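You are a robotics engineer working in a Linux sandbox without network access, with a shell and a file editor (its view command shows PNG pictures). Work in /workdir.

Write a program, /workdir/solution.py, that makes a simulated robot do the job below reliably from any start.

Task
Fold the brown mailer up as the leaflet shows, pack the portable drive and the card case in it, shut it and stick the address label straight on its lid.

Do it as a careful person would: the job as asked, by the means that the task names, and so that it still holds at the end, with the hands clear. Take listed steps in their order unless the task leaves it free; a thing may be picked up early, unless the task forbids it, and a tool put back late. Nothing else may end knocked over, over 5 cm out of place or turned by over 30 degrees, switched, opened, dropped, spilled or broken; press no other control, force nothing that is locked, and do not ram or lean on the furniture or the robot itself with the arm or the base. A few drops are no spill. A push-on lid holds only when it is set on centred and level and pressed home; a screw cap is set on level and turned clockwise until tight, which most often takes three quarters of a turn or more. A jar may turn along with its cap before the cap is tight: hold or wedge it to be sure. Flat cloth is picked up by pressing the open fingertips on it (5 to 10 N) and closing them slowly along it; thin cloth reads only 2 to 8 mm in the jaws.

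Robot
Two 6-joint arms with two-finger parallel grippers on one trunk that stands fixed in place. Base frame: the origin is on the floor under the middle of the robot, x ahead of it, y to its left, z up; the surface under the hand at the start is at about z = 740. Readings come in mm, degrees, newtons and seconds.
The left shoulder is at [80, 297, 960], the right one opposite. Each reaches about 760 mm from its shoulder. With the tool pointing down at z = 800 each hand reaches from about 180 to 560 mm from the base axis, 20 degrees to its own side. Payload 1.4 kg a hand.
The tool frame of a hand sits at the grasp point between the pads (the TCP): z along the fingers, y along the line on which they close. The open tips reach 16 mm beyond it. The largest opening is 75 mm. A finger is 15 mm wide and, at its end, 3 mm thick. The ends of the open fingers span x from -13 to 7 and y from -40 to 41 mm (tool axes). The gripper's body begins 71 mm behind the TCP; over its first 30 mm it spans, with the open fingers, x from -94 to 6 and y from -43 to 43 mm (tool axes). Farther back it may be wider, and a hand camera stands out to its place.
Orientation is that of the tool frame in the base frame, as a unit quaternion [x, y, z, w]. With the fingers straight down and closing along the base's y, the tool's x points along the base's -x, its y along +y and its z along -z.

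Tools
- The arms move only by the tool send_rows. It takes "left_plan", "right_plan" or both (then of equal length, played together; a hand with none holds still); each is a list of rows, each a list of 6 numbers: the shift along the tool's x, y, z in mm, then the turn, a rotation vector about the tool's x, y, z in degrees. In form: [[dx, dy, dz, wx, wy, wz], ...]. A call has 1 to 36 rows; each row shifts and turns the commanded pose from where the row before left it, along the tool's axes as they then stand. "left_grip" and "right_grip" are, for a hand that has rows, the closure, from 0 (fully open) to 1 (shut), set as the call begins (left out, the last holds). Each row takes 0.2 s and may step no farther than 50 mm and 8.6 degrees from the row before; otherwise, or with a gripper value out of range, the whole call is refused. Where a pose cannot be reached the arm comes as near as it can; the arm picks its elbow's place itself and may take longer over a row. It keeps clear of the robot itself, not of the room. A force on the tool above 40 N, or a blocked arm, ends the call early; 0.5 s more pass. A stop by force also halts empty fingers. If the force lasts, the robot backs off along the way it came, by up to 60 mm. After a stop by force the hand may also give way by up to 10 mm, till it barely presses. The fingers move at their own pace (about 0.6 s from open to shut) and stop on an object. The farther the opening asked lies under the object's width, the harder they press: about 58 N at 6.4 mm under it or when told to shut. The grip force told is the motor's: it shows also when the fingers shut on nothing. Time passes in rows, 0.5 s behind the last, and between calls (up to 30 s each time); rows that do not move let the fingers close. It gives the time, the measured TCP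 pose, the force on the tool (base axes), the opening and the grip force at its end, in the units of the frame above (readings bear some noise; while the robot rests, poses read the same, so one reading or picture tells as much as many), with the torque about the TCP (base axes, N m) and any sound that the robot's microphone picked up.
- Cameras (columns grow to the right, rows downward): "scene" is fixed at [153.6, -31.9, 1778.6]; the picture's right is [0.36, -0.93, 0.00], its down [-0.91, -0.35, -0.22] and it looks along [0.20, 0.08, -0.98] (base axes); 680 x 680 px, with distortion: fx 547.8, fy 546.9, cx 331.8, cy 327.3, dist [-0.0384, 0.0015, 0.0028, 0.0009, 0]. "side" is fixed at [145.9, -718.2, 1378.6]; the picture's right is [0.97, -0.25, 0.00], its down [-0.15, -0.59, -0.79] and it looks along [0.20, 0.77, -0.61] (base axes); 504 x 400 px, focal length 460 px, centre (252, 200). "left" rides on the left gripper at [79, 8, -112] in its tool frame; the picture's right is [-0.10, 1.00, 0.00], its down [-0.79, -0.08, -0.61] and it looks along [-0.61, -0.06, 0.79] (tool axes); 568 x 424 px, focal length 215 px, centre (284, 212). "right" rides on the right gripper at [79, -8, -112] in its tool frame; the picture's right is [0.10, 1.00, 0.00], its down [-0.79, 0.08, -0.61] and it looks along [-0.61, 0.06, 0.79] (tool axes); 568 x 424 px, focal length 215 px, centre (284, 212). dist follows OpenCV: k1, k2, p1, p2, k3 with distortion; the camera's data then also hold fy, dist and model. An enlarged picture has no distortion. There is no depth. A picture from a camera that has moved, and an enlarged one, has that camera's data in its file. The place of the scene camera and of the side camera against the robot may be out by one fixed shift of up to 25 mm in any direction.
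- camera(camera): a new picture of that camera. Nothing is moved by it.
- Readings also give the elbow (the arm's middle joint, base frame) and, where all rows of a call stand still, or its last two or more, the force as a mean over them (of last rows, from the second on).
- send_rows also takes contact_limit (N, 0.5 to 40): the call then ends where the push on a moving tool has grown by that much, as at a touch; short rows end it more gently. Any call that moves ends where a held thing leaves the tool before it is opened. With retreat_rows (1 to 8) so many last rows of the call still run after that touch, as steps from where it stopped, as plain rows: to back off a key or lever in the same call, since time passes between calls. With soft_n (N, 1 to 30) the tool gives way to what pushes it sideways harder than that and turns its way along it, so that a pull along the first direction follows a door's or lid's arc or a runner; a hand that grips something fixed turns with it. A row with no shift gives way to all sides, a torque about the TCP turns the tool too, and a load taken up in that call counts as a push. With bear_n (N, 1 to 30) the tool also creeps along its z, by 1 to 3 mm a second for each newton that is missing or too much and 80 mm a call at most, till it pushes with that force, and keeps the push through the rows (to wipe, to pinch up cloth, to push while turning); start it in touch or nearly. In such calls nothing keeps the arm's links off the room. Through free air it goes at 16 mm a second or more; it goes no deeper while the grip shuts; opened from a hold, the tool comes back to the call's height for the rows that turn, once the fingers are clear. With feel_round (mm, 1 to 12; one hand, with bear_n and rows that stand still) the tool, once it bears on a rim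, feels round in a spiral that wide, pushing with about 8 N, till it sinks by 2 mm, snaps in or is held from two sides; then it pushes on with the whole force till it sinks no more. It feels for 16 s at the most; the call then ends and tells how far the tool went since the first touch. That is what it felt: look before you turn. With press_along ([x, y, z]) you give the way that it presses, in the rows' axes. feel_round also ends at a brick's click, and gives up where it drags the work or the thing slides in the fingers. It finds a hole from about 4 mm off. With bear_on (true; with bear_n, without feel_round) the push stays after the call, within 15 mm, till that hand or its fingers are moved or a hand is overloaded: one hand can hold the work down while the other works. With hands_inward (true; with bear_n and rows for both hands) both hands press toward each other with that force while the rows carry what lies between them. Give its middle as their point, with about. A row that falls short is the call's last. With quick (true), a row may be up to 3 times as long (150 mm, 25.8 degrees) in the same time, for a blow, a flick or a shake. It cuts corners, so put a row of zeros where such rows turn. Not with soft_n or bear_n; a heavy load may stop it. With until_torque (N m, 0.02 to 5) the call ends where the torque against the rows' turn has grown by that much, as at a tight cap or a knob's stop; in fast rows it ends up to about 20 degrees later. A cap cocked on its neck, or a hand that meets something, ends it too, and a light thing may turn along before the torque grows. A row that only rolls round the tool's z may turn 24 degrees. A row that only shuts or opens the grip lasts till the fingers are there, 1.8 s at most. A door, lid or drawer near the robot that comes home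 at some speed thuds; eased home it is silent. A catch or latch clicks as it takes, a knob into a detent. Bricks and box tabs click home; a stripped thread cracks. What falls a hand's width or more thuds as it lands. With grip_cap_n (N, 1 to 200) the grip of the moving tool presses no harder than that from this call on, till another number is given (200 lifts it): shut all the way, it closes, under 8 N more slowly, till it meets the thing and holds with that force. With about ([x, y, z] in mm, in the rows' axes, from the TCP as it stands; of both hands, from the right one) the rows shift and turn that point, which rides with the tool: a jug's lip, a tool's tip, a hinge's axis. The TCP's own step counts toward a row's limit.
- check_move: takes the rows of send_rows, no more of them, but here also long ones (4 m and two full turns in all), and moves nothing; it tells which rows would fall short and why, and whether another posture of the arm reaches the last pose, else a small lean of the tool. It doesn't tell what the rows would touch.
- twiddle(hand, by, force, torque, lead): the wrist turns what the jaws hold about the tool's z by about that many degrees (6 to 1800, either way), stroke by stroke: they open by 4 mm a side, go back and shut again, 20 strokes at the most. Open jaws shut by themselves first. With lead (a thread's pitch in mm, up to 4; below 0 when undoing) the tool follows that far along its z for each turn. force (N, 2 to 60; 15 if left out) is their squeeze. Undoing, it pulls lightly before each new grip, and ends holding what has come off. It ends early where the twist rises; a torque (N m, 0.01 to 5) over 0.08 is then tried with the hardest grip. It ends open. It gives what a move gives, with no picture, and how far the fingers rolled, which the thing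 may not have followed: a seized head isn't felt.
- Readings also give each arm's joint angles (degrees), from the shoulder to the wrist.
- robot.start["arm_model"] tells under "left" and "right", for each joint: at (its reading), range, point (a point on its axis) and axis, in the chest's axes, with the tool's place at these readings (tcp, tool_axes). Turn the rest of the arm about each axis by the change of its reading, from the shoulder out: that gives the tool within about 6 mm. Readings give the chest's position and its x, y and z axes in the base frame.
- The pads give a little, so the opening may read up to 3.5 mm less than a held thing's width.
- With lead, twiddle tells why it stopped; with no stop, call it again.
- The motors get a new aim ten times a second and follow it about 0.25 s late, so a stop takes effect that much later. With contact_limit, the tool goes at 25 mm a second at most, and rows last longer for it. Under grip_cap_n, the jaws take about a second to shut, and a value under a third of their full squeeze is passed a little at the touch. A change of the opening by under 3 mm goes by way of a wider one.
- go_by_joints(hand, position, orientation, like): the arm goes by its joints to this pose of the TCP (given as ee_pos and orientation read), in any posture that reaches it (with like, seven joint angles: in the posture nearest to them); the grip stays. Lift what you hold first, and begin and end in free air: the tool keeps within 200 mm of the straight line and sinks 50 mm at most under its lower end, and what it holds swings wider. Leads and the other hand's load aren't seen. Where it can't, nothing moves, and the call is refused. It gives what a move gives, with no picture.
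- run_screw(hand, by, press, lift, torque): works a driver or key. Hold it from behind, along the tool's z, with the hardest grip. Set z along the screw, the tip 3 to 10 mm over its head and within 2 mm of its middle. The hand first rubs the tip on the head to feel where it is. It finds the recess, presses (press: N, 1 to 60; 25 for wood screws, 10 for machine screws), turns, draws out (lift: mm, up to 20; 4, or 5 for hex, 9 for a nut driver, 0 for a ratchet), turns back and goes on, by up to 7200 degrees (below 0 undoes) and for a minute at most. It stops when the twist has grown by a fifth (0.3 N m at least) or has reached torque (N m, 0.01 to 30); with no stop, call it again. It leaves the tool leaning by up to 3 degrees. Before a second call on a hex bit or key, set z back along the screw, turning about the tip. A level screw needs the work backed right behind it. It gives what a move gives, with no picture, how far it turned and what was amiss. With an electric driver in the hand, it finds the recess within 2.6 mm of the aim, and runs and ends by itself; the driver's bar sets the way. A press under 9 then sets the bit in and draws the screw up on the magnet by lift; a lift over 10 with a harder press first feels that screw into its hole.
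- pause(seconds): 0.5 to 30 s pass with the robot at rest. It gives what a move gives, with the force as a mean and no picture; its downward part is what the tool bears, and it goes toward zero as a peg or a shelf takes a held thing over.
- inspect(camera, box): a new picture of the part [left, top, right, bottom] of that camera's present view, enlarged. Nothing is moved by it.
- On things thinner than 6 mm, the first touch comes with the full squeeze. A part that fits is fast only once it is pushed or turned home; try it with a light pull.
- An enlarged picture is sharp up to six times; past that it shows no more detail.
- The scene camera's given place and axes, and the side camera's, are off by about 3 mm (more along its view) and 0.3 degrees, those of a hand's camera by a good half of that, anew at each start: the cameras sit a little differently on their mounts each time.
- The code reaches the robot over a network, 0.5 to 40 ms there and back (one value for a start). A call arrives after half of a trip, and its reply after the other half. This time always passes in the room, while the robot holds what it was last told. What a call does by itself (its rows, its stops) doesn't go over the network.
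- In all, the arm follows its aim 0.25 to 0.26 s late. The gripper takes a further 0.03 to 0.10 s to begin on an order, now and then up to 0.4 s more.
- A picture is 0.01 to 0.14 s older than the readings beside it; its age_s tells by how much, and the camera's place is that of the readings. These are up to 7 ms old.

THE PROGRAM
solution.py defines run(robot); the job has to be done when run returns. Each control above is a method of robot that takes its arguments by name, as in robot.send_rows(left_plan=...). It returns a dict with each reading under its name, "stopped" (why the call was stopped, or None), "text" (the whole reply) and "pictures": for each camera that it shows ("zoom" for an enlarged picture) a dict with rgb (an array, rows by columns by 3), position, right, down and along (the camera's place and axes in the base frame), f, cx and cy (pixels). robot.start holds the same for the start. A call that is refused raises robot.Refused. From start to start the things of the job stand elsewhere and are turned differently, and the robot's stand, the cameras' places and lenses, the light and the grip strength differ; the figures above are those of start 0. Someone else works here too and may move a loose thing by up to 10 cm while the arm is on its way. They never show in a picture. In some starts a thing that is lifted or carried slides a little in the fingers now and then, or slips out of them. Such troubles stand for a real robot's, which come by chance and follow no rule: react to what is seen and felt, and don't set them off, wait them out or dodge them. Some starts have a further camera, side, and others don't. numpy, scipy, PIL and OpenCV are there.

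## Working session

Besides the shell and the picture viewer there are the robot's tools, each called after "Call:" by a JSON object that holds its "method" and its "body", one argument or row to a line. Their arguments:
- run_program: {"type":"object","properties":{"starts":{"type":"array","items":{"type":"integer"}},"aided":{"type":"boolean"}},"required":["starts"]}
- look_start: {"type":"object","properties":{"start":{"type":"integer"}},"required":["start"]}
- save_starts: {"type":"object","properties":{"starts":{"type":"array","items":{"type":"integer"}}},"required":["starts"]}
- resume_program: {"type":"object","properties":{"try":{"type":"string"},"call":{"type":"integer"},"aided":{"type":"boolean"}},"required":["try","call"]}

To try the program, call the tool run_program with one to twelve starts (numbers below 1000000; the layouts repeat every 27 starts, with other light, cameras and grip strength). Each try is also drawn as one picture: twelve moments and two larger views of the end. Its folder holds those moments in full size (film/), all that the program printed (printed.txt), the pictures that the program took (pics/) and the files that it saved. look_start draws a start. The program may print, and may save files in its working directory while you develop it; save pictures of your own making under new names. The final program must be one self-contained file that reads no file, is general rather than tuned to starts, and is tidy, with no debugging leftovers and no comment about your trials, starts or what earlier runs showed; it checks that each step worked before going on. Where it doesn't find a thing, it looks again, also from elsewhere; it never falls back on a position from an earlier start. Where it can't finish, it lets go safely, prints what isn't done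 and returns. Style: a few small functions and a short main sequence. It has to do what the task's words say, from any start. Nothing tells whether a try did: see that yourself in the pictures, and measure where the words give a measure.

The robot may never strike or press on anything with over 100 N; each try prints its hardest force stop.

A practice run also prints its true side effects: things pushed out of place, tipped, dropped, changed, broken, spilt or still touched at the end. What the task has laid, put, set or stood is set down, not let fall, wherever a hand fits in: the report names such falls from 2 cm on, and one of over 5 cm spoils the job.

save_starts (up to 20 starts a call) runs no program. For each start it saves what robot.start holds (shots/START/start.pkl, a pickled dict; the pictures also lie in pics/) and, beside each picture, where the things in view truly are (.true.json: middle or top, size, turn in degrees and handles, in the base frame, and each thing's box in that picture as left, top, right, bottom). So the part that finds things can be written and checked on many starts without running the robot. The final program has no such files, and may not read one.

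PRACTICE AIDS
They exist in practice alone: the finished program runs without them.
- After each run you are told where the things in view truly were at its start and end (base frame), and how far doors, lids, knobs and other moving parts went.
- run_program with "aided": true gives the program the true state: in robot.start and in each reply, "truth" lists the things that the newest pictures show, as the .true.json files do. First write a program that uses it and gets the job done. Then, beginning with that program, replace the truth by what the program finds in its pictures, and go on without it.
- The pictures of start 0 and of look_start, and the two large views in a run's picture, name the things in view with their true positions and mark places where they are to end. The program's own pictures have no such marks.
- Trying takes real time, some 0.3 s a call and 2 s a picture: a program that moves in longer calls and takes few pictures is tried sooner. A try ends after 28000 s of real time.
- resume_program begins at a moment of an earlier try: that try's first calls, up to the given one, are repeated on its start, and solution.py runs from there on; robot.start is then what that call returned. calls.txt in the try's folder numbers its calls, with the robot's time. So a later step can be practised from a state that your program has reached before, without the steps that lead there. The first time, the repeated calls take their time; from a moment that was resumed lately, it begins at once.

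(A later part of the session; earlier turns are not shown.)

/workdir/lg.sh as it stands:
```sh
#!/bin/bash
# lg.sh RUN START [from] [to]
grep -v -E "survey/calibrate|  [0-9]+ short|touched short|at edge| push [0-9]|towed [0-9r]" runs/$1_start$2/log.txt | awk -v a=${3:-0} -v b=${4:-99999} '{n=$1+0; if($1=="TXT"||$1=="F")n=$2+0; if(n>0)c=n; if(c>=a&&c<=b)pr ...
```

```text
truly, at the end (base frame, mm): brown mailer middle [414.0, 179.0, 741.0], turned -109.0 degrees; portable drive middle [581.0, 341.0, 749.0], turned 173.0 degrees; brown mailer inside top [418.0, 177.0, 743.0], turned -109.0 degrees; card case middle [562.0, 274.0, 748.0], turned 179.0 degrees; address label middle [491.0, -303.0, 815.0], turned -124.0 degrees; brown mailer right lid wing middle [465.0, 45.0, 862.0], turned to 0.1 degrees (shut 90.0, open 0.0); brown mailer right wall top middle [371.0, 50.0, 796.0], turned to 15.6 degrees (shut 90.0, open 0.0); brown mailer right inner wall middle [377.0, 69.0, 822.0], turned to 62.9 degrees (shut 90.0, open 0.0); brown mailer left front ear middle [406.0, 287.0, 777.0], turned to 78.8 degrees (shut 90.0, open 0.0); brown mailer left inner wall middle [478.0, 367.0, 742.0], turned to -0.0 degrees (shut 90.0, open 0.0); brown mailer left wall top middle [467.0, 335.0, 742.0], turned to 0.1 degrees (shut 90.0, open 0.0); brown mailer right back ear middle [423.0, 71.0, 777.0], turned to 80.4 degrees (shut 90.0, open 0.0); brown mailer right outer wall middle [377.0, 68.0, 767.0], turned to 55.0 degrees (shut 90.0, open 0.0); brown mailer left outer wall middle [456.0, 302.0, 742.0], turned to 0.0 degrees (shut 90.0, open 0.0); brown mailer right front ear middle [342.0, 99.0, 777.0], turned to 81.6 degrees (shut 90.0, open 0.0); brown mailer left back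 ear middle [487.0, 261.0, 777.0], turned to 77.1 degrees (shut 90.0, open 0.0)
truly, parts that move: brown mailer left inner wall turns from 90 (shut) to 0 (open) degrees: 0 at the start, 0 to 0.1 on the way, -0 at the end; brown mailer left wall top turns from 90 (shut) to 0 (open) degrees: 0 at the start, 0 to 0.6 on the way, 0.1 at the end; brown mailer back wall turns from 90 (shut) to 0 (open) degrees: -0 at the start, -0.1 to 101.2 on the way, 76.5 at the end; brown mailer left outer wall turns from 90 (shut) to 0 (open) degrees: 0 at the start, -0.1 to 1.9 on the way, 0 at the end; brown mailer left back ear turns from 90 (shut) to 0 (open) degrees: 0 at the start, -12.7 to 131.1 on the way, 77.1 at the end; brown mailer front wall turns from 90 (shut) to 0 (open) degrees: 0 at the start, 0 to 142.7 on the way, 75.8 at the end; brown mailer right outer wall turns from 90 (shut) to 0 (open) degrees: 0 at the start, -1.2 to 97.3 on the way, 55 at the end; brown mailer right back ear turns from 90 (shut) to 0 (open) degrees: 0 at the start, -18.3 to 135 on the way, 80.4 at the end
Backing off, as an inner wall jams on the ears.
Backing off, as an inner wall jams on the ears.
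Backing off, as an inner wall jams on the ears.
Backing off, as an inner wall jams on the ears.
Backing off, as an inner wall jams on the ears.
Backing off, as an inner wall jams on the ears.
Not done: closing the side walls the mailer's outer crease springs back call 817 real 1195

start 77: the program ran to its end; ended at 1520 s after 1010 calls; force stops 0; side effects: none; picture: runs/088_start77/film.png
truly, at the start (base frame, mm): brown mailer middle [363.0, -161.0, 741.0], turned -87.0 degrees; portable drive middle [282.0, 264.0, 749.0], turned 84.0 degrees; brown mailer inside top [367.0, -160.0, 743.0], turned -87.0 degrees; card case middle [442.0, 268.0, 748.0], turned -168.0 degrees; address label middle [477.0, -413.0, 815.0], turned -85.0 degrees; brown mailer left inner wall middle [354.0, 38.0, 741.0], turned to 0.0 degrees (shut 90.0, open 0.0); brown mailer left wall top middle [356.0, 4.0, 741.0], turned to 0.0 degrees (shut 90.0, open 0.0); brown mailer left outer wall middle [357.0, -31.0, 741.0], turned to 0.0 degrees (shut 90.0, open 0.0); brown mailer front wall middle [271.0, -165.0, 741.0], turned to 0.0 degrees (shut 90.0, open 0.0); brown mailer left front ear middle [266.0, -43.0, 741.0], turned to -0.0 degrees (shut 90.0, open 0.0); brown mailer right front ear middle [278.0, -287.0, 741.0], turned to -0.0 degrees (shut 90.0, open 0.0); brown mailer left back ear middle [449.0, -34.0, 741.0], turned to 0.0 degrees (shut 90.0, open 0.0); brown mailer right outer wall middle [369.0, -290.0, 741.0], turned to 0.0 degrees (shut 90.0, open 0.0); brown mailer back wall middle [457.0, -156.0, 741.0], turned to -0.0 degrees (shut 90.0, open 0.0); brown mailer right wall top middle [371.0, -325.0, 741.0], turned to 0.0 degrees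 (shut 90.0, open 0.0); brown mailer right back ear middle [461.0, -279.0, 741.0], turned to 0.0 degrees (shut 90.0, open 0.0)
truly, at the end (base frame, mm): brown mailer middle [494.0, -25.0, 741.0], turned -79.0 degrees; portable drive middle [502.0, -47.0, 752.0], turned 12.0 degrees; brown mailer inside top [498.0, -25.0, 743.0], turned -79.0 degrees; card case middle [491.0, 13.0, 751.0], turned -169.0 degrees; address label middle [502.0, -45.0, 804.0], turned -80.0 degrees; brown mailer right wall top middle [512.0, -119.0, 805.0], turned to 80.7 degrees (shut 90.0, open 0.0); brown mailer left wall top middle [476.0, 68.0, 805.0], turned to 85.1 degrees (shut 90.0, open 0.0); brown mailer right front ear middle [476.0, -126.0, 774.0], turned to 89.5 degrees (shut 90.0, open 0.0); brown mailer right outer wall middle [513.0, -122.0, 773.0], turned to 89.6 degrees (shut 90.0, open 0.0); label feeder middle [515.0, -410.0, 777.0], turned -85.0 degrees; brown mailer right inner wall middle [512.0, -115.0, 775.0], turned to 98.6 degrees (shut 90.0, open 0.0); brown mailer left outer wall middle [475.0, 71.0, 773.0], turned to 89.6 degrees (shut 90.0, open 0.0); brown mailer right lid wing middle [510.0, -106.0, 779.0], turned to 100.6 degrees (shut 90.0, open 0.0); brown mailer left back ear middle [508.0, 74.0, 771.0], turned to 89.6 degrees (shut 90.0, open 0.0); brown mailer left inner wall middle [476.0, 64.0, 774.0], turned to 94.2 degrees (shut 90.0, open 0.0); brown mailer left lid wing middle [478.0, 55.0, 779.0], turned to 102.0 degrees (shut 90.0, open 0.0)
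truly, parts that move: brown mailer left inner wall turns from 90 (shut) to 0 (open) degrees: 0 at the start, -0.1 to 111.8 on the way, 94.2 at the end; brown mailer left wall top turns from 90 (shut) to 0 (open) degrees: 0 at the start, -0.8 to 89.3 on the way, 85.1 at the end; brown mailer left outer wall turns from 90 (shut) to 0 (open) degrees: 0 at the start, -0.2 to 90.4 on the way, 89.6 at the end; brown mailer front wall turns from 90 (shut) to 0 (open) degrees: 0 at the start, 0 to 142 on the way, 84.1 at the end; brown mailer left front ear turns from 90 (shut) to 0 (open) degrees: -0 at the start, -15 to 135.9 on the way, 89.5 at the end; brown mailer right front ear turns from 90 (shut) to 0 (open) degrees: -0 at the start, -15 to 136.6 on the way, 89.5 at the end; brown mailer left back ear turns from 90 (shut) to 0 (open) degrees: 0 at the start, -13.8 to 137.2 on the way, 89.6 at the end; brown mailer right outer wall turns from 90 (shut) to 0 (open) degrees: 0 at the start, -0.6 to 92.2 on the way, 89.6 at the end
done: calls 1010 t=1520 real 1572 cpu 60

start 80: the program ran to its end; ended at 1558 s after 1042 calls; force stops 0; side effects: none; picture: runs/088_start80/film.png
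truly, at the start (base frame, mm): brown mailer middle [270.0, -78.0, 741.0], turned -103.0 degrees; portable drive middle [247.0, 194.0, 749.0], turned -140.0 degrees; brown mailer inside top [274.0, -79.0, 743.0], turned -103.0 degrees; card case middle [506.0, 100.0, 748.0], turned -31.0 degrees; address label middle [460.0, -423.0, 815.0], turned -70.0 degrees; brown mailer left wall top middle [307.0, 82.0, 741.0], turned to 0.0 degrees (shut 90.0, open 0.0); brown mailer right back ear middle [332.0, -218.0, 741.0], turned to 0.0 degrees (shut 90.0, open 0.0); brown mailer left inner wall middle [315.0, 116.0, 741.0], turned to 0.0 degrees (shut 90.0, open 0.0); brown mailer left outer wall middle [299.0, 48.0, 741.0], turned to 0.0 degrees (shut 90.0, open 0.0); brown mailer right outer wall middle [241.0, -205.0, 741.0], turned to 0.0 degrees (shut 90.0, open 0.0); brown mailer right wall top middle [233.0, -239.0, 741.0], turned to 0.0 degrees (shut 90.0, open 0.0); brown mailer left back ear middle [387.0, 20.0, 741.0], turned to 0.0 degrees (shut 90.0, open 0.0); brown mailer right inner wall middle [225.0, -272.0, 741.0], turned to 0.0 degrees (shut 90.0, open 0.0); brown mailer right lid wing middle [426.0, -227.0, 741.0], turned to 0.0 degrees (shut 90.0, open 0.0); brown mailer left front ear middle [208.0, 62.0, 741.0], turned to -0.0 degrees (shut 90.0, open 0.0); brown mailer back wall middle [361.0, -99.0, 741.0], turned to -0.0 degrees (shut 90.0, open 0.0)
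truly, at the end (base frame, mm): brown mailer middle [491.0, -27.0, 741.0], turned -79.0 degrees; portable drive middle [503.0, -51.0, 752.0], turned -167.0 degrees; brown mailer inside top [495.0, -26.0, 743.0], turned -79.0 degrees; card case middle [487.0, 7.0, 751.0], turned 11.0 degrees; address label middle [498.0, -48.0, 804.0], turned -80.0 degrees; brown mailer left wall top middle [472.0, 67.0, 805.0], turned to 86.4 degrees (shut 90.0, open 0.0); brown mailer right wall top middle [510.0, -120.0, 805.0], turned to 85.0 degrees (shut 90.0, open 0.0); brown mailer right front ear middle [473.0, -127.0, 774.0], turned to 89.5 degrees (shut 90.0, open 0.0); brown mailer left outer wall middle [471.0, 70.0, 773.0], turned to 89.6 degrees (shut 90.0, open 0.0); label feeder middle [496.0, -409.0, 777.0], turned -70.0 degrees; brown mailer left back ear middle [505.0, 73.0, 771.0], turned to 89.6 degrees (shut 90.0, open 0.0); brown mailer right outer wall middle [510.0, -123.0, 773.0], turned to 89.6 degrees (shut 90.0, open 0.0); brown mailer left inner wall middle [473.0, 63.0, 774.0], turned to 93.0 degrees (shut 90.0, open 0.0); brown mailer right inner wall middle [509.0, -116.0, 774.0], turned to 94.3 degrees (shut 90.0, open 0.0); brown mailer left lid wing middle [475.0, 55.0, 779.0], turned to 100.2 degrees (shut 90.0, open 0.0); brown mailer left front ear middle [436.0, 59.0, 774.0], turned to 89.5 degrees (shut 90.0, open 0.0)
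truly, parts that move: brown mailer left wall top turns from 90 (shut) to 0 (open) degrees: 0 at the start, -0.4 to 87.9 on the way, 86.4 at the end; brown mailer right back ear turns from 90 (shut) to 0 (open) degrees: 0 at the start, -18.8 to 133.6 on the way, 89.6 at the end; brown mailer left inner wall turns from 90 (shut) to 0 (open) degrees: 0 at the start, -0.1 to 136.5 on the way, 93 at the end; brown mailer left outer wall turns from 90 (shut) to 0 (open) degrees: 0 at the start, -0.1 to 90.4 on the way, 89.6 at the end; brown mailer right outer wall turns from 90 (shut) to 0 (open) degrees: 0 at the start, -1.9 to 90.5 on the way, 89.6 at the end; brown mailer right wall top turns from 90 (shut) to 0 (open) degrees: 0 at the start, -0.2 to 87.3 on the way, 85 at the end; brown mailer left back ear turns from 90 (shut) to 0 (open) degrees: 0 at the start, -13.2 to 135.1 on the way, 89.6 at the end; brown mailer right inner wall turns from 90 (shut) to 0 (open) degrees: 0 at the start, 0 to 122 on the way, 94.3 at the end
done: calls 1042 t=1558 real 1613 cpu 65

start 55: the program ran to its end; ended at 1331 s after 1006 calls; force stops 0; side effects: none; picture: runs/088_start55/film.png
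truly, at the start (base frame, mm): brown mailer middle [344.0, -11.0, 741.0], turned -120.0 degrees; portable drive middle [437.0, 258.0, 749.0], turned 163.0 degrees; brown mailer inside top [347.0, -13.0, 743.0], turned -120.0 degrees; card case middle [556.0, 289.0, 748.0], turned 151.0 degrees; address label middle [480.0, -385.0, 815.0], turned -72.0 degrees; brown mailer right outer wall middle [278.0, -123.0, 741.0], turned to 0.0 degrees (shut 90.0, open 0.0); brown mailer right back ear middle [361.0, -163.0, 741.0], turned to 0.0 degrees (shut 90.0, open 0.0); brown mailer right wall top middle [261.0, -153.0, 741.0], turned to 0.0 degrees (shut 90.0, open 0.0); brown mailer right inner wall middle [243.0, -183.0, 741.0], turned to 0.0 degrees (shut 90.0, open 0.0); brown mailer back wall middle [424.0, -58.0, 741.0], turned to -0.0 degrees (shut 90.0, open 0.0); brown mailer right front ear middle [203.0, -70.0, 741.0], turned to -0.0 degrees (shut 90.0, open 0.0); brown mailer front wall middle [264.0, 36.0, 741.0], turned to 0.0 degrees (shut 90.0, open 0.0); brown mailer right lid wing middle [448.0, -200.0, 741.0], turned to 0.0 degrees (shut 90.0, open 0.0); brown mailer lid middle [503.0, -104.0, 741.0], turned to -0.0 degrees (shut 90.0, open 0.0); brown mailer left front ear middle [326.0, 141.0, 741.0], turned to -0.0 degrees (shut 90.0, open 0.0); brown mailer left outer wall middle [409.0, 102.0, 741.0], turned to 0.0 degrees (shut 90.0, open 0.0)
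truly, at the end (base frame, mm): brown mailer middle [369.0, -32.0, 741.0], turned -84.0 degrees; portable drive middle [314.0, 202.0, 749.0], turned -176.0 degrees; brown mailer inside top [373.0, -31.0, 743.0], turned -84.0 degrees; card case middle [556.0, 289.0, 748.0], turned 151.0 degrees; address label middle [480.0, -385.0, 815.0], turned -72.0 degrees; brown mailer left front ear middle [323.0, 59.0, 774.0], turned to 89.5 degrees (shut 90.0, open 0.0); brown mailer left outer wall middle [359.0, 66.0, 773.0], turned to 89.5 degrees (shut 90.0, open 0.0); brown mailer left wall top middle [360.0, 63.0, 805.0], turned to 87.7 degrees (shut 90.0, open 0.0); brown mailer left inner wall middle [360.0, 59.0, 774.0], turned to 91.6 degrees (shut 90.0, open 0.0); brown mailer left back ear middle [397.0, 66.0, 774.0], turned to 89.5 degrees (shut 90.0, open 0.0); brown mailer right wall top middle [378.0, -127.0, 805.0], turned to 81.1 degrees (shut 90.0, open 0.0); brown mailer right lid wing middle [453.0, -135.0, 865.0], turned to 0.1 degrees (shut 90.0, open 0.0); brown mailer right front ear middle [341.0, -130.0, 774.0], turned to 89.5 degrees (shut 90.0, open 0.0); brown mailer right outer wall middle [378.0, -130.0, 773.0], turned to 89.6 degrees (shut 90.0, open 0.0); brown mailer left lid wing middle [431.0, 85.0, 865.0], turned to 2.5 degrees (shut 90.0, open 0.0); brown mailer right inner wall middle [378.0, -123.0, 775.0], turned to 98.2 degrees (shut 90.0, open 0.0)
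truly, parts that move: brown mailer right outer wall turns from 90 (shut) to 0 (open) degrees: 0 at the start, -1.4 to 90.4 on the way, 89.6 at the end; brown mailer right back ear turns from 90 (shut) to 0 (open) degrees: 0 at the start, -18 to 136.8 on the way, 89.5 at the end; brown mailer right wall top turns from 90 (shut) to 0 (open) degrees: 0 at the start, -0.3 to 81.9 on the way, 81.1 at the end; brown mailer right inner wall turns from 90 (shut) to 0 (open) degrees: 0 at the start, -0.1 to 127.5 on the way, 98.2 at the end; brown mailer back wall turns from 90 (shut) to 0 (open) degrees: -0 at the start, -0.1 to 100.5 on the way, 84.3 at the end; brown mailer right front ear turns from 90 (shut) to 0 (open) degrees: -0 at the start, -22.2 to 137.9 on the way, 89.5 at the end; brown mailer front wall turns from 90 (shut) to 0 (open) degrees: 0 at the start, 0 to 144.3 on the way, 84 at the end; brown mailer right lid wing turns from 90 (shut) to 0 (open) degrees: 0 at the start, 0 to 0.2 on the way, 0.1 at the end
Backing off, as an inner wall jams on the ears.
Backing off, as a hand fell short of its aim.
Backing off, as a hand fell short of its aim.
Backing off, as the drive lies out of reach.
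Backing off, as a hand fell short of its aim.
Backing off, as a hand fell short of its aim.
Backing off, as a finger came down on the drive.
Backing off, as a hand fell short of its aim.
Backing off, as a hand fell short of its aim.
Not done: packing dev: too many failures call 1006 real 1374

start 56: the program ran to its end; ended at 2230 s after 1378 calls; force stops 0; side effects: none; picture: runs/088_start56/film.png
truly, at the start (base frame, mm): brown mailer middle [403.0, 4.0, 741.0], turned -114.0 degrees; portable drive middle [400.0, 346.0, 749.0], turned -39.0 degrees; brown mailer inside top [407.0, 2.0, 743.0], turned -114.0 degrees; card case middle [639.0, 327.0, 748.0], turned -47.0 degrees; address label middle [447.0, -313.0, 815.0], turned -59.0 degrees; brown mailer right outer wall middle [351.0, -115.0, 741.0], turned to 0.0 degrees (shut 90.0, open 0.0); brown mailer right wall top middle [337.0, -147.0, 741.0], turned to 0.0 degrees (shut 90.0, open 0.0); brown mailer right front ear middle [270.0, -71.0, 741.0], turned to -0.0 degrees (shut 90.0, open 0.0); brown mailer right inner wall middle [323.0, -178.0, 741.0], turned to 0.0 degrees (shut 90.0, open 0.0); brown mailer right back ear middle [438.0, -145.0, 741.0], turned to 0.0 degrees (shut 90.0, open 0.0); brown mailer front wall middle [318.0, 41.0, 741.0], turned to 0.0 degrees (shut 90.0, open 0.0); brown mailer back wall middle [488.0, -34.0, 741.0], turned to -0.0 degrees (shut 90.0, open 0.0); label feeder middle [479.0, -293.0, 777.0], turned -59.0 degrees; brown mailer right lid wing middle [528.0, -172.0, 741.0], turned to 0.0 degrees (shut 90.0, open 0.0); brown mailer lid middle [572.0, -70.0, 741.0], turned to -0.0 degrees (shut 90.0, open 0.0); brown mailer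 left front ear middle [368.0, 153.0, 741.0], turned to -0.0 degrees (shut 90.0, open 0.0)
truly, at the end (base frame, mm): brown mailer middle [389.0, 189.0, 741.0], turned -97.0 degrees; portable drive middle [569.0, 410.0, 749.0], turned 0.0 degrees; brown mailer inside top [393.0, 188.0, 743.0], turned -97.0 degrees; card case middle [639.0, 327.0, 748.0], turned -47.0 degrees; address label middle [447.0, -313.0, 815.0], turned -59.0 degrees; brown mailer right inner wall middle [364.0, -2.0, 766.0], turned to 30.8 degrees (shut 90.0, open 0.0); brown mailer right lid wing middle [452.0, 70.0, 864.0], turned to -1.3 degrees (shut 90.0, open 0.0); brown mailer left inner wall middle [414.0, 386.0, 742.0], turned to -0.1 degrees (shut 90.0, open 0.0); brown mailer right wall top middle [368.0, 26.0, 747.0], turned to 1.0 degrees (shut 90.0, open 0.0); brown mailer left wall top middle [410.0, 352.0, 742.0], turned to 0.2 degrees (shut 90.0, open 0.0); brown mailer left front ear middle [365.0, 293.0, 774.0], turned to 79.9 degrees (shut 90.0, open 0.0); brown mailer left lid wing middle [479.0, 289.0, 865.0], turned to 1.6 degrees (shut 90.0, open 0.0); brown mailer left outer wall middle [405.0, 318.0, 742.0], turned to 0.2 degrees (shut 90.0, open 0.0); brown mailer right outer wall middle [372.0, 60.0, 744.0], turned to 5.0 degrees (shut 90.0, open 0.0); brown mailer right back ear middle [414.0, 86.0, 775.0], turned to 81.8 degrees (shut 90.0, open 0.0); brown mailer left back ear middle [440.0, 284.0, 775.0], turned to 77.4 degrees (shut 90.0, open 0.0)
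truly, parts that move: brown mailer right outer wall turns from 90 (shut) to 0 (open) degrees: 0 at the start, -1.2 to 28.5 on the way, 5 at the end; brown mailer right wall top turns from 90 (shut) to 0 (open) degrees: 0 at the start, -0.9 to 14.2 on the way, 1 at the end; brown mailer right front ear turns from 90 (shut) to 0 (open) degrees: -0 at the start, -23.7 to 137.2 on the way, 68.6 at the end; brown mailer right inner wall turns from 90 (shut) to 0 (open) degrees: 0 at the start, 0 to 68.7 on the way, 30.8 at the end; brown mailer right back ear turns from 90 (shut) to 0 (open) degrees: 0 at the start, -14.7 to 137.3 on the way, 81.8 at the end; brown mailer front wall turns from 90 (shut) to 0 (open) degrees: 0 at the start, 0 to 144.9 on the way, 85.8 at the end; brown mailer back wall turns from 90 (shut) to 0 (open) degrees: -0 at the start, -0.3 to 99.6 on the way, 83.1 at the end; brown mailer right lid wing turns from 90 (shut) to 0 (open) degrees: 0 at the start, -1.3 to 0.2 on the way, -1.3 at the end
Backing off, as an inner wall's tabs do not click home.
Backing off, as an inner wall's tabs do not click home.
Backing off, as an inner wall's tabs do not click home.
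Backing off, as an inner wall's tabs do not click home.
Backing off, as an inner wall's tabs do not click home.
Backing off, as an inner wall's tabs do not click home.
Not done: closing the side walls the mailer's outer crease springs back call 1378 real 2215

start 78: the program ran to its end; ended at 1452 s after 953 calls; force stops 0; side effects: none; picture: runs/088_start78/film.png
truly, at the start (base frame, mm): brown mailer middle [224.0, -161.0, 741.0], turned -90.0 degrees; portable drive middle [224.0, 128.0, 749.0], turned -130.0 degrees; brown mailer inside top [228.0, -161.0, 743.0], turned -90.0 degrees; card case middle [488.0, 110.0, 748.0], turned 178.0 degrees; address label middle [342.0, -538.0, 815.0], turned -62.0 degrees; brown mailer left back ear middle [315.0, -38.0, 741.0], turned to 0.0 degrees (shut 90.0, open 0.0); brown mailer left outer wall middle [223.0, -31.0, 741.0], turned to 0.0 degrees (shut 90.0, open 0.0); brown mailer left wall top middle [223.0, 4.0, 741.0], turned to 0.0 degrees (shut 90.0, open 0.0); brown mailer right inner wall middle [225.0, -360.0, 741.0], turned to 0.0 degrees (shut 90.0, open 0.0); brown mailer left inner wall middle [223.0, 38.0, 741.0], turned to 0.0 degrees (shut 90.0, open 0.0); brown mailer right wall top middle [225.0, -326.0, 741.0], turned to 0.0 degrees (shut 90.0, open 0.0); brown mailer right back ear middle [317.0, -283.0, 741.0], turned to 0.0 degrees (shut 90.0, open 0.0); label feeder middle [375.0, -520.0, 777.0], turned -62.0 degrees; brown mailer right outer wall middle [225.0, -291.0, 741.0], turned to 0.0 degrees (shut 90.0, open 0.0); brown mailer left front ear middle [132.0, -39.0, 741.0], turned to -0.0 degrees (shut 90.0, open 0.0); brown mailer back wall middle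 [317.0, -160.0, 741.0], turned to -0.0 degrees (shut 90.0, open 0.0)
truly, at the end (base frame, mm): brown mailer middle [493.0, -28.0, 741.0], turned -79.0 degrees; portable drive middle [509.0, -50.0, 752.0], turned 11.0 degrees; brown mailer inside top [497.0, -27.0, 743.0], turned -79.0 degrees; card case middle [466.0, 3.0, 751.0], turned -169.0 degrees; address label middle [498.0, -47.0, 804.0], turned -78.0 degrees; brown mailer right wall top middle [512.0, -121.0, 805.0], turned to 86.5 degrees (shut 90.0, open 0.0); brown mailer left wall top middle [475.0, 65.0, 805.0], turned to 79.8 degrees (shut 90.0, open 0.0); brown mailer right front ear middle [475.0, -129.0, 774.0], turned to 89.5 degrees (shut 90.0, open 0.0); leaflet middle [637.0, -178.0, 889.0], turned -91.0 degrees; brown mailer right outer wall middle [512.0, -125.0, 773.0], turned to 89.6 degrees (shut 90.0, open 0.0); brown mailer right inner wall middle [511.0, -118.0, 774.0], turned to 92.8 degrees (shut 90.0, open 0.0); brown mailer left outer wall middle [474.0, 69.0, 773.0], turned to 89.6 degrees (shut 90.0, open 0.0); brown mailer left back ear middle [507.0, 72.0, 771.0], turned to 89.6 degrees (shut 90.0, open 0.0); brown mailer right lid wing middle [509.0, -108.0, 779.0], turned to 102.5 degrees (shut 90.0, open 0.0); brown mailer left inner wall middle [475.0, 62.0, 775.0], turned to 99.4 degrees (shut 90.0, open 0.0); brown mailer left lid wing middle [477.0, 53.0, 779.0], turned to 100.9 degrees (shut 90.0, open 0.0)
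truly, parts that move: brown mailer left back ear turns from 90 (shut) to 0 (open) degrees: 0 at the start, -18 to 132.4 on the way, 89.6 at the end; brown mailer left outer wall turns from 90 (shut) to 0 (open) degrees: 0 at the start, 0 to 90.4 on the way, 89.6 at the end; brown mailer left wall top turns from 90 (shut) to 0 (open) degrees: 0 at the start, -0.5 to 82.7 on the way, 79.8 at the end; brown mailer right inner wall turns from 90 (shut) to 0 (open) degrees: 0 at the start, 0 to 119.2 on the way, 92.8 at the end; brown mailer left inner wall turns from 90 (shut) to 0 (open) degrees: 0 at the start, 0 to 136.5 on the way, 99.4 at the end; brown mailer right wall top turns from 90 (shut) to 0 (open) degrees: 0 at the start, -0.4 to 88.7 on the way, 86.5 at the end; brown mailer right back ear turns from 90 (shut) to 0 (open) degrees: 0 at the start, -19.3 to 134.9 on the way, 89.6 at the end; brown mailer right outer wall turns from 90 (shut) to 0 (open) degrees: 0 at the start, -4 to 91.1 on the way, 89.6 at the end
done: calls 953 t=1452 real 1559 cpu 64

start 65: the program ran to its end; ended at 1588 s after 1046 calls; force stops 2, the hardest at 40 N; side effects: none; picture: runs/088_start65/film.png
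truly, at the start (base frame, mm): brown mailer middle [416.0, -71.0, 741.0], turned -68.0 degrees; portable drive middle [424.0, 233.0, 749.0], turned 61.0 degrees; brown mailer inside top [420.0, -69.0, 743.0], turned -68.0 degrees; card case middle [323.0, 293.0, 748.0], turned 60.0 degrees; address label middle [595.0, -437.0, 815.0], turned -61.0 degrees; brown mailer right front ear middle [376.0, -218.0, 741.0], turned to -0.0 degrees (shut 90.0, open 0.0); brown mailer right outer wall middle [464.0, -192.0, 741.0], turned to 0.0 degrees (shut 90.0, open 0.0); brown mailer right wall top middle [477.0, -224.0, 741.0], turned to 0.0 degrees (shut 90.0, open 0.0); brown mailer right inner wall middle [490.0, -256.0, 741.0], turned to 0.0 degrees (shut 90.0, open 0.0); brown mailer front wall middle [330.0, -105.0, 741.0], turned to 0.0 degrees (shut 90.0, open 0.0); brown mailer left inner wall middle [343.0, 114.0, 741.0], turned to 0.0 degrees (shut 90.0, open 0.0); brown mailer left wall top middle [355.0, 82.0, 741.0], turned to 0.0 degrees (shut 90.0, open 0.0); brown mailer left front ear middle [286.0, 9.0, 741.0], turned to -0.0 degrees (shut 90.0, open 0.0); brown mailer right back ear middle [547.0, -151.0, 741.0], turned to 0.0 degrees (shut 90.0, open 0.0); brown mailer left outer wall middle [368.0, 50.0, 741.0], turned to 0.0 degrees (shut 90.0, open 0.0); brown mailer back wall middle [503.0, -36.0, 741.0], turned to -0.0 degrees (shut 90.0, open 0.0)
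truly, at the end (base frame, mm): brown mailer middle [417.0, -204.0, 741.0], turned -33.0 degrees; portable drive middle [567.0, 345.0, 749.0], turned 0.0 degrees; brown mailer inside top [419.0, -200.0, 743.0], turned -33.0 degrees; card case middle [556.0, 278.0, 748.0], turned 0.0 degrees; address label middle [595.0, -437.0, 815.0], turned -61.0 degrees; brown mailer tuck flap middle [446.0, -159.0, 952.0], turned to 0.2 degrees (shut 90.0, open 0.0); brown mailer right wall top middle [497.0, -256.0, 805.0], turned to 81.2 degrees (shut 90.0, open 0.0); brown mailer right lid wing middle [541.0, -216.0, 865.0], turned to -0.1 degrees (shut 90.0, open 0.0); brown mailer lid middle [448.0, -156.0, 864.0], turned to 1.5 degrees (shut 90.0, open 0.0); brown mailer front wall middle [383.0, -255.0, 773.0], turned to 90.3 degrees (shut 90.0, open 0.0); brown mailer right front ear middle [478.0, -284.0, 772.0], turned to 89.6 degrees (shut 90.0, open 0.0); brown mailer right inner wall middle [493.0, -254.0, 775.0], turned to 98.1 degrees (shut 90.0, open 0.0); brown mailer right outer wall middle [499.0, -258.0, 773.0], turned to 89.6 degrees (shut 90.0, open 0.0); brown mailer right back ear middle [515.0, -228.0, 771.0], turned to 89.6 degrees (shut 90.0, open 0.0); brown mailer left lid wing middle [356.0, -94.0, 865.0], turned to -3.0 degrees (shut 90.0, open 0.0); brown mailer back wall middle [450.0, -153.0, 773.0], turned to 91.2 degrees (shut 90.0, open 0.0)
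truly, parts that move: brown mailer right front ear turns from 90 (shut) to 0 (open) degrees: -0 at the start, -24.9 to 139.9 on the way, 89.6 at the end; brown mailer right outer wall turns from 90 (shut) to 0 (open) degrees: 0 at the start, -4 to 94.1 on the way, 89.6 at the end; brown mailer right wall top turns from 90 (shut) to 0 (open) degrees: 0 at the start, -0.3 to 83.1 on the way, 81.2 at the end; brown mailer right inner wall turns from 90 (shut) to 0 (open) degrees: 0 at the start, 0 to 128 on the way, 98.1 at the end; brown mailer front wall turns from 90 (shut) to 0 (open) degrees: 0 at the start, 0 to 145.3 on the way, 90.3 at the end; brown mailer left inner wall turns from 90 (shut) to 0 (open) degrees: 0 at the start, -0.1 to 61.4 on the way, 28.3 at the end; brown mailer left wall top turns from 90 (shut) to 0 (open) degrees: 0 at the start, -1.1 to 14.2 on the way, 0 at the end; brown mailer left front ear turns from 90 (shut) to 0 (open) degrees: -0 at the start, -24.9 to 134.4 on the way, 64.9 at the end
Backing off, as stopped in row 3 (right hand): the force on the tool passed its limit at 40 N (the readings are from after the stop); the commanded pose is now the measured one.
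Backing off, as the mailer cannot be made out.
Backing off, as an inner wall's tabs do not click home.
Backing off, as an inner wall's tabs do not click home.
Backing off, as an inner wall jams on the ears.
Backing off, as an inner wall's tabs do not click home.
Backing off, as stopped in row 10 (left hand): the force on the tool passed its limit at 40 N (the readings are from after the stop); the commanded pose is now the measured one.
Backing off, as the mailer cannot be made out.
Backing off, as the mailer cannot be made out.
Not done: closing the side walls dev: too many failures call 1046 real 1620
```

```bash
cd /workdir; for s in 56 64; do echo "######## $s"; n=$(grep "^== 4" runs/088_start$s/log.txt | awk '{print $(NF-5)}'); ./lg.sh 088 $s $n 99999 | head -$([ $s = 56 ] && echo 45 || echo 110); done
```

```text
######## 56
425 look turn_ears q0.97 box 403 180 -1 err 1 1 0 feR=82 
== 4 closing the side walls 425 t=674 real 726 cpu 31
433 look pin_floor/hold_down q0.96 box 403 180 -1 err 1 1 0  
458 look close_sides/close_side q0.97 box 403 180 -1 err 1 1 0 iR=33 
467 look pin_floor/hold_down q0.96 box 403 180 -1 err 1 1 0  
483   swept F[25, 1] w[0.2, 0.0]  box 403 180 -1 err 0 1 0  
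486   narrowed F[24, 1] w[0.2, 28.0]  box 403 180 -1 err 0 1 0  
490 (88, 58, 28, 7) r at 17 101 39 -2 -43 25 lag 1 1 -2 F -1 1 0 w 28.0
491 (90, 50, 20, 6) r at 19 100 37 -2 -43 19 lag 1 0 -2 F 1 -0 0 w 28.0
492 (92, 41, 10, 4) r at 23 97 35 -1 -44 10 lag 1 -0 -2 F 0 1 -2 w 28.0
493 (95, 32, 0, 2) r at 26 97 30 -1 -45 0 lag 1 -1 -2 F -1 3 1 w 28.0
504   held 42 F[0, 19] w[0.2, 13.3]  box 403 180 -1 err 9 -0 4 feR=77 front=89 
517   held 42 F[0, 22] w[0.2, 3.5]  box 403 180 -1 err 10 -3 2 beR=86 back=92 front=92 
530   held 42 F[0, 20] w[0.2, 3.4]  box 403 180 -1 err 12 -4 4 feR=69 front=88 
543   held 42 F[0, 19] w[0.2, 3.1]  box 403 180 -1 err 11 -5 4 feR=66 
556   held 42 F[0, 21] w[0.2, 3.1]  box 403 180 -1 err 11 -5 4 front=84 
>> Backing off, as an inner wall's tabs do not click home.
563 stuck  box 403 180 -1 err 11 -2 5 beR=82 back=82 
571 look close_sides q0.96 box 393 182 -6 err 1 0 0  
600 look turn_ear/bring q0.96 box 399 183 -2 err 1 1 -0  
609 look pin_floor/hold_down q0.95 box 399 183 -2 err 0 1 -0 back=80 
612   over F[24, 1] w[0.1, 0.0]  box 399 183 -2 err 0 1 -0 feR=137 
620 look close_side/turn_ears q0.97 box 400 183 -2 err 1 1 -0 feR=82 
629 look pin_floor/hold_down q0.94 box 400 182 -2 err 1 0 -0  
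643   swept F[24, 1] w[0.1, 0.0]  box 400 182 -2 err 1 0 -0  
646   narrowed F[25, 1] w[0.1, 28.2]  box 400 182 -2 err 1 0 -0  
650 (88, 58, 28, 7) r at 20 101 39 -2 -43 25 lag -1 0 -2 F -1 1 1 w 28.2
651 (90, 50, 20, 6) r at 21 101 35 -2 -43 18 lag -1 -0 -0 F -2 3 1 w 28.2
652 (92, 41, 10, 4) r at 24 97 34 -1 -44 9 lag -0 -0 -1 F -1 3 2 w 28.2
653 (95, 32, 0, 2) r at 27 97 29 -1 -45 -0 lag 0 -0 -0 F -2 3 0 w 28.2
664   held 42 F[-1, 19] w[0.1, 13.2]  box 400 182 -2 err 7 -1 4 feR=78 front=89 
677   held 42 F[0, 24] w[0.1, 3.8]  box 400 182 -2 err 7 -3 2 beR=87 back=90 front=92 
690   held 42 F[0, 22] w[0.1, 3.5]  box 400 182 -2 err 10 -5 4 feR=69 front=89 
703   held 42 F[0, 21] w[0.1, 3.4]  box 400 182 -2 err 8 -6 4 feR=65 back=92 
716   held 42 F[0, 20] w[0.1, 3.6]  box 400 182 -2 err 4 -8 6 beR=84 
>> Backing off, as an inner wall's tabs do not click home.
723 stuck  box 400 182 -2 err 3 -4 8 back=82 
731 look close_sides q0.95 box 397 187 -10 err 0 1 -0  
760 look turn_ear/bring q0.95 box 401 184 -3 err 1 1 0  
769 look pin_floor/hold_down q0.95 box 401 184 -3 err 1 1 0 front=86 
772   over F[24, 1] w[0.0, 0.0]  box 401 184 -3 err 1 1 0 feR=136 front=83 
780 look close_side/turn_ears q0.96 box 402 184 -3 err 1 1 0 iR=30 feR=82 
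789 look pin_floor/hold_down q0.94 box 402 184 -3 err 1 1 0  
804   swept F[25, 1] w[0.0, 0.0]  box 402 184 -3 err 1 1 0 iR=32 
807   narrowed F[25, 0] w[0.0, 27.8]  box 402 184 -3 err 1 1 0  
######## 64
445 look turn_ears q0.95 box 405 47 -1 err -0 -2 -0 feR=82 
== 4 closing the side walls 445 t=700 real 738 cpu 32
454 look pin_floor/hold_down q0.95 box 405 47 -1 err -1 -1 -0  
478 look close_sides/close_side q0.96 box 405 46 -1 err -1 -2 -0 iR=26 
487 look pin_floor/hold_down q0.95 box 406 46 -1 err -0 -2 -0  
502   swept F[24, 0] w[0.1, 0.0]  box 406 46 -1 err -0 -2 -0 iR=50 tR=10 oR=54 
505   narrowed F[24, 3] w[0.1, 28.1]  box 406 46 -1 err -1 -2 -0 tR=13 iR=79 oR=90 beR=91 feR=91 
509 (88, 58, 28, 7) r at 27 91 55 -0 -45 27 lag -11 8 -16 F 1 -1 4 w 28.0
510 (90, 50, 20, 6) r at 27 90 48 -0 -45 20 lag -9 9 -12 F -0 -0 3 w 28.0
511 (92, 41, 10, 4) r at 29 88 43 -0 -46 11 lag -6 9 -10 F -4 2 6 w 28.6
512 (95, 32, 0, 2) r at 34 87 40 1 -47 2 lag -8 9 -11 F -3 1 7 w 28.6
  TXT 517 close_side/latch_side stopped in row 3 (right hand): the held thing left the tool; the commanded pose is now the measured one
  TXT 518 close_side/latch_side stopped in row 4 (right hand): the held thing left the tool; the commanded pose is now the measured one
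524   held 37 F[0, 25] w[0.1, 12.9]  box 406 46 -1 err -9 -4 1 iR=108 tR=70 back=83 
533   held 22 F[0, 23] w[0.1, 9.8]  box 406 46 -1 err -2 -3 1 tR=72 
  TXT 535 latch_side/dwell heard: click, click
543 look close_sides q0.96 box 406 47 -1 err -1 -2 0 tR=80(seen 68) feR=90(seen 85) iR=99 
562 look curl_side/bring q0.97 box 408 -19 -3 err -1 -2 -1 tR=80(seen 69) feR=90(seen 84) 
571 look pin_floor/hold_down q0.96 box 408 -19 -3 err -1 -2 -1 feR=90(seen 84) tR=80(seen 69) 
595 look close_sides/close_side q0.95 box 408 -19 -3 err -1 -2 -1 iL=27 tR=80(seen 69) feR=90(seen 85) 
604 look pin_floor/hold_down q0.93 box 409 -19 -2 err -0 -2 -0 feR=90(seen 85) tR=80(seen 69) 
620   swept F[0, 23] w[0.0, 0.0]  box 409 -19 -2 err -1 -2 -0 iL=53 tL=10 
623   narrowed F[5, 24] w[28.1, 0.0]  box 409 -19 -2 err -1 -2 -0 iL=110 oL=39 
627 (88, 58, 28, 7) l at 46 92 70 -0 -51 27 lag -30 5 -31 F -1 4 10 w 28.1
628 (90, 50, 20, 6) l at 50 92 67 0 -52 20 lag -33 5 -32 F -1 4 12 w 28.2
>> Backing off, as an inner wall jams on the ears.
629 stuck  box 409 -19 -2 err -1 -2 -0 beL=85 feL=86 
637 look close_sides q0.96 box 407 -26 -1 err -0 -2 -0 iL=65(seen 45) tL=1(seen 24) tR=80(seen 70) oL=29 feR=90(seen 85) feL=80 
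646 look pin_floor/hold_down q0.97 box 407 -27 -1 err -1 -3 -0 feR=90(seen 85) tR=80(seen 70) iL=65(seen 45) tL=1(seen 24) 
662   swept F[-2, 21] w[0.0, 0.0]  box 407 -27 -1 err -1 -3 -0 beL=80 
665   narrowed F[0, 21] w[27.8, 0.0]  box 407 -27 -1 err -1 -3 -0 oL=21 
669 (88, 58, 28, 7) l at 17 98 41 -1 -42 26 lag -1 0 -2 F 0 0 1 w 28.1
670 (90, 50, 20, 6) l at 18 98 37 -1 -43 18 lag -0 -0 -1 F -0 -0 1 w 28.2
671 (92, 41, 10, 4) l at 21 96 33 -1 -44 10 lag 0 1 0 F -0 -1 0 w 28.2
672 (95, 32, 0, 2) l at 25 95 29 -1 -45 1 lag 1 1 -0 F -1 2 1 w 28.2
683   held 42 F[24, 0] w[13.5, 0.0]  box 407 -27 -1 err -3 1 -2 oL=6 front=91 
695   held 37 F[24, 0] w[3.5, 0.0]  box 407 -27 -1 err 1 3 -2 beL=88 back=90 
708   held 42 F[17, 0] w[3.3, 0.0]  box 407 -27 -1 err 13 2 -2 feL=74 wL=-1 
721   held 42 F[13, 0] w[2.9, 0.0]  box 407 -27 -1 err 11 2 -1 feL=69 
734   held 42 F[21, 0] w[3.4, 0.0]  box 407 -27 -1 err 10 2 -3 feL=65 
>> Backing off, as an inner wall's tabs do not click home.
741 stuck  box 407 -27 -1 err 8 0 -3 beL=80 
749 look close_sides q0.87 box 398 -29 2 err -1 -2 -0 tL=1(seen 27) tR=79(seen 70) feR=90(seen 84) 
758 look pin_floor/hold_down q0.81 box 398 -29 2 err -1 -2 -0 feR=90(seen 84) tR=79(seen 70) 
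761   over F[0, 21] w[0.0, 0.0]  box 398 -29 2 err -1 -2 -0 feL=144 
769 look close_side/turn_ears q0.86 box 399 -29 2 err -0 -2 -0 iL=57(seen 64) tL=-1(seen 27) tR=79(seen 70) oL=8(seen 3) feR=90(seen 85) feL=87 
779 look pin_floor/hold_down q0.83 box 399 -29 2 err 0 -2 -0 feR=90(seen 85) tR=79(seen 70) iL=57(seen 64) 
794   swept F[0, 20] w[0.0, 0.0]  box 399 -29 2 err 0 -2 -0 iL=65 
797   narrowed F[-1, 20] w[28.5, 0.0]  box 399 -29 2 err 0 -2 -0 oL=16 
801 (88, 58, 28, 7) l at 16 99 39 -1 -42 25 lag 0 -0 1 F 0 -0 0 w 28.5
802 (90, 50, 20, 6) l at 18 100 35 -1 -43 18 lag -0 -1 1 F 0 0 0 w 28.5
803 (92, 41, 10, 4) l at 22 97 33 -1 -44 9 lag 0 0 -0 F -1 1 -0 w 28.5
804 (95, 32, 0, 2) l at 26 97 28 -0 -45 0 lag 0 -0 1 F -1 1 1 w 28.5
814   held 37 F[26, 0] w[13.7, 0.0]  box 399 -29 2 err -1 -2 -0 oL=11 
826   held 37 F[25, 0] w[2.9, 0.0]  box 399 -29 2 err -5 -1 1 beL=94 feL=95 
  TXT 827 close_side/latch_side stopped in row 1 (left hand): the force on the tool passed its limit at 40 N (the readings are from after the stop); the commanded pose is
839   held 37 F[25, 0] w[3.4, 0.0]  box 399 -29 2 err 0 -3 2  
851   held 37 F[25, 0] w[3.4, 0.0]  box 399 -29 2 err -1 -3 1  
864   held 42 F[28, 0] w[3.2, 0.0]  box 399 -29 2 err 1 -1 2 feL=93 
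>> Backing off, as an inner wall's tabs do not click home.
871 stuck  box 399 -29 2 err 11 -1 5 beL=82 feL=84 
879 look close_sides q0.87 box 387 -29 -3 err -1 -1 0 iL=64(seen 45) tL=1(seen 44) tR=78(seen 70) oL=10(seen 6) feR=90(seen 83) 
887 look pin_floor/hold_down q0.83 box 387 -29 -3 err -1 -1 0 feR=90(seen 83) tR=78(seen 70) iL=64(seen 45) 
903   swept F[-2, 21] w[0.0, 0.0]  box 387 -29 -3 err -1 -1 0  
906   narrowed F[0, 23] w[28.1, 0.0]  box 387 -29 -3 err -1 -1 0 oL=15 
910 (88, 58, 28, 7) l at 14 99 42 -0 -42 26 lag 2 -1 -2 F -1 1 1 w 28.1
911 (90, 50, 20, 6) l at 15 99 36 -1 -42 18 lag 2 -1 -1 F -1 1 1 w 28.1
912 (92, 41, 10, 4) l at 20 98 34 -1 -44 9 lag 2 -1 -1 F -0 1 -0 w 28.1
913 (95, 32, 0, 2) l at 23 98 29 -1 -45 1 lag 3 -1 -1 F -1 1 0 w 28.1
922   held 32 F[26, 0] w[13.4, 0.0]  box 387 -29 -3 err -2 -1 0 oL=10 
935   held 42 F[25, 0] w[3.3, 0.0]  box 387 -29 -3 err -3 0 0 beL=90 feL=90 
946   held 32 F[25, 0] w[2.4, 0.0]  box 387 -29 -3 err -1 0 2 beL=94 feL=80 
958   held 37 F[25, 0] w[2.4, 0.0]  box 387 -29 -3 err 10 -7 8 beL=100 feL=75 
969   held 32 F[25, 0] w[2.6, 0.0]  box 387 -29 -3 err 10 -9 8 feL=70 front=88 
>> Backing off, as an inner wall's tabs do not click home.
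976 stuck  box 387 -29 -3 err 16 -7 9 beL=80 feL=54 oL=5 
984 look close_sides q0.83 box 371 -23 -13 err -0 -1 -1 iL=63(seen 48) tL=1(seen 50) feL=54(seen 93) tR=77(seen 69) oL=5(seen -1) 
1003 look close_side/bring q0.86 box 404 -27 -13 err -0 -2 -0 iL=63(seen 46) tR=77(seen 69) tL=1(seen 50) feL=69(seen 93) oL=8(seen 0) feR=90(seen 84) 
1012 look pin_floor/hold_down q0.82 box 406 -25 -12 err -1 -3 0 feR=90(seen 84) tR=77(seen 69) front=85 iL=63(seen 45) feL=70(seen 93) 
1028   swept F[0, 20] w[0.0, 0.0]  box 406 -25 -12 err -1 -3 0 iR=102 
1031   narrowed F[0, 20] w[27.9, 0.0]  box 406 -25 -12 err -1 -3 0 beL=83 oL=16 
1035 (88, 58, 28, 7) l at 16 94 41 0 -42 26 lag -0 1 -0 F -0 1 -0 w 27.9
1036 (90, 50, 20, 6) l at 16 95 35 0 -42 18 lag 0 1 1 F -0 -0 1 w 27.9
1037 (92, 41, 10, 4) l at 21 93 32 -0 -44 10 lag -1 2 0 F 0 -0 -0 w 27.9
1038 (95, 32, 0, 2) l at 26 95 28 -0 -45 0 lag -1 1 1 F -2 1 0 w 27.9
1049   held 42 F[22, -1] w[13.2, 0.0]  box 406 -25 -12 err 2 -1 -2 TILT7 oL=7 feL=66 front=90 
1062   held 42 F[24, 0] w[3.4, 0.0]  box 406 -25 -12 err 8 2 -4 beL=88 
1075   held 42 F[17, 0] w[3.2, 0.0]  box 406 -25 -12 err 6 3 -5  
1088   held 42 F[24, 0] w[3.1, 0.0]  box 406 -25 -12 err 5 5 -6  
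1101   held 42 F[22, 0] w[3.2, 0.0]  box 406 -25 -12 err 3 6 -7 beL=84 
>> Backing off, as an inner wall's tabs do not click home.
1108 stuck  box 406 -25 -12 err 2 4 -8 beL=80 
1116 look close_sides q0.85 box 403 -30 -4 err -1 -1 -0 iL=64(seen 49) tL=1(seen 44) tR=77(seen 70) feR=90(seen 83) 
1125 look pin_floor/hold_down q0.82 box 403 -30 -4 err -1 -1 -0 feR=90(seen 83) tR=77(seen 70) iL=64(seen 49) 
1128   over F[-1, 23] w[0.1, 0.0]  box 403 -30 -4 err -1 -1 -0 feL=141 
1136 look close_side/turn_ears q0.87 box 404 -30 -4 err -0 -1 0 iL=58(seen 49) tL=-1(seen 44) tR=77(seen 70) feL=86 oL=8(seen 2) feR=90(seen 83) 
1145 look pin_floor/hold_down q0.85 box 404 -30 -4 err 0 -1 0 feR=90(seen 83) tR=77(seen 70) iL=58(seen 49) 
1160   swept F[-1, 22] w[0.1, 0.0]  box 404 -30 -4 err -1 -1 0 iL=65 
1163   narrowed F[0, 22] w[28.1, 0.0]  box 404 -30 -4 err -1 -1 0 oL=14 
1167 (88, 58, 28, 7) l at 17 98 40 -0 -42 25 lag -1 -1 -1 F -1 1 0 w 28.1
1168 (90, 50, 20, 6) l at 18 98 36 -0 -42 18 lag -0 -1 0 F -1 1 1 w 28.1
1169 (92, 41, 10, 4) l at 22 97 34 -1 -44 9 lag -0 -1 -1 F 0 -1 -0 w 28.1
1170 (95, 32, 0, 2) l at 26 97 29 -0 -45 0 lag -0 -1 -1 F 0 1 0 w 28.1
1179   held 32 F[22, 0] w[13.6, 0.0]  box 404 -30 -4 err -1 -1 0 oL=9 
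1191   held 37 F[25, 0] w[3.3, 0.0]  box 404 -30 -4 err -2 -1 1 beL=93 
1204   held 42 F[24, 0] w[3.1, 0.0]  box 404 -30 -4 err 11 -3 2 feL=81 
1217   held 42 F[23, 0] w[3.8, 0.0]  box 404 -30 -4 err 17 -5 2 oL=5 feL=76 
1230   held 42 F[18, 0] w[3.1, 0.0]  box 404 -30 -4 err 14 -2 -1 beL=89 feL=70 
>> Backing off, as an inner wall's tabs do not click home.
1237 stuck  box 404 -30 -4 err 11 -3 -1 beL=80 
```

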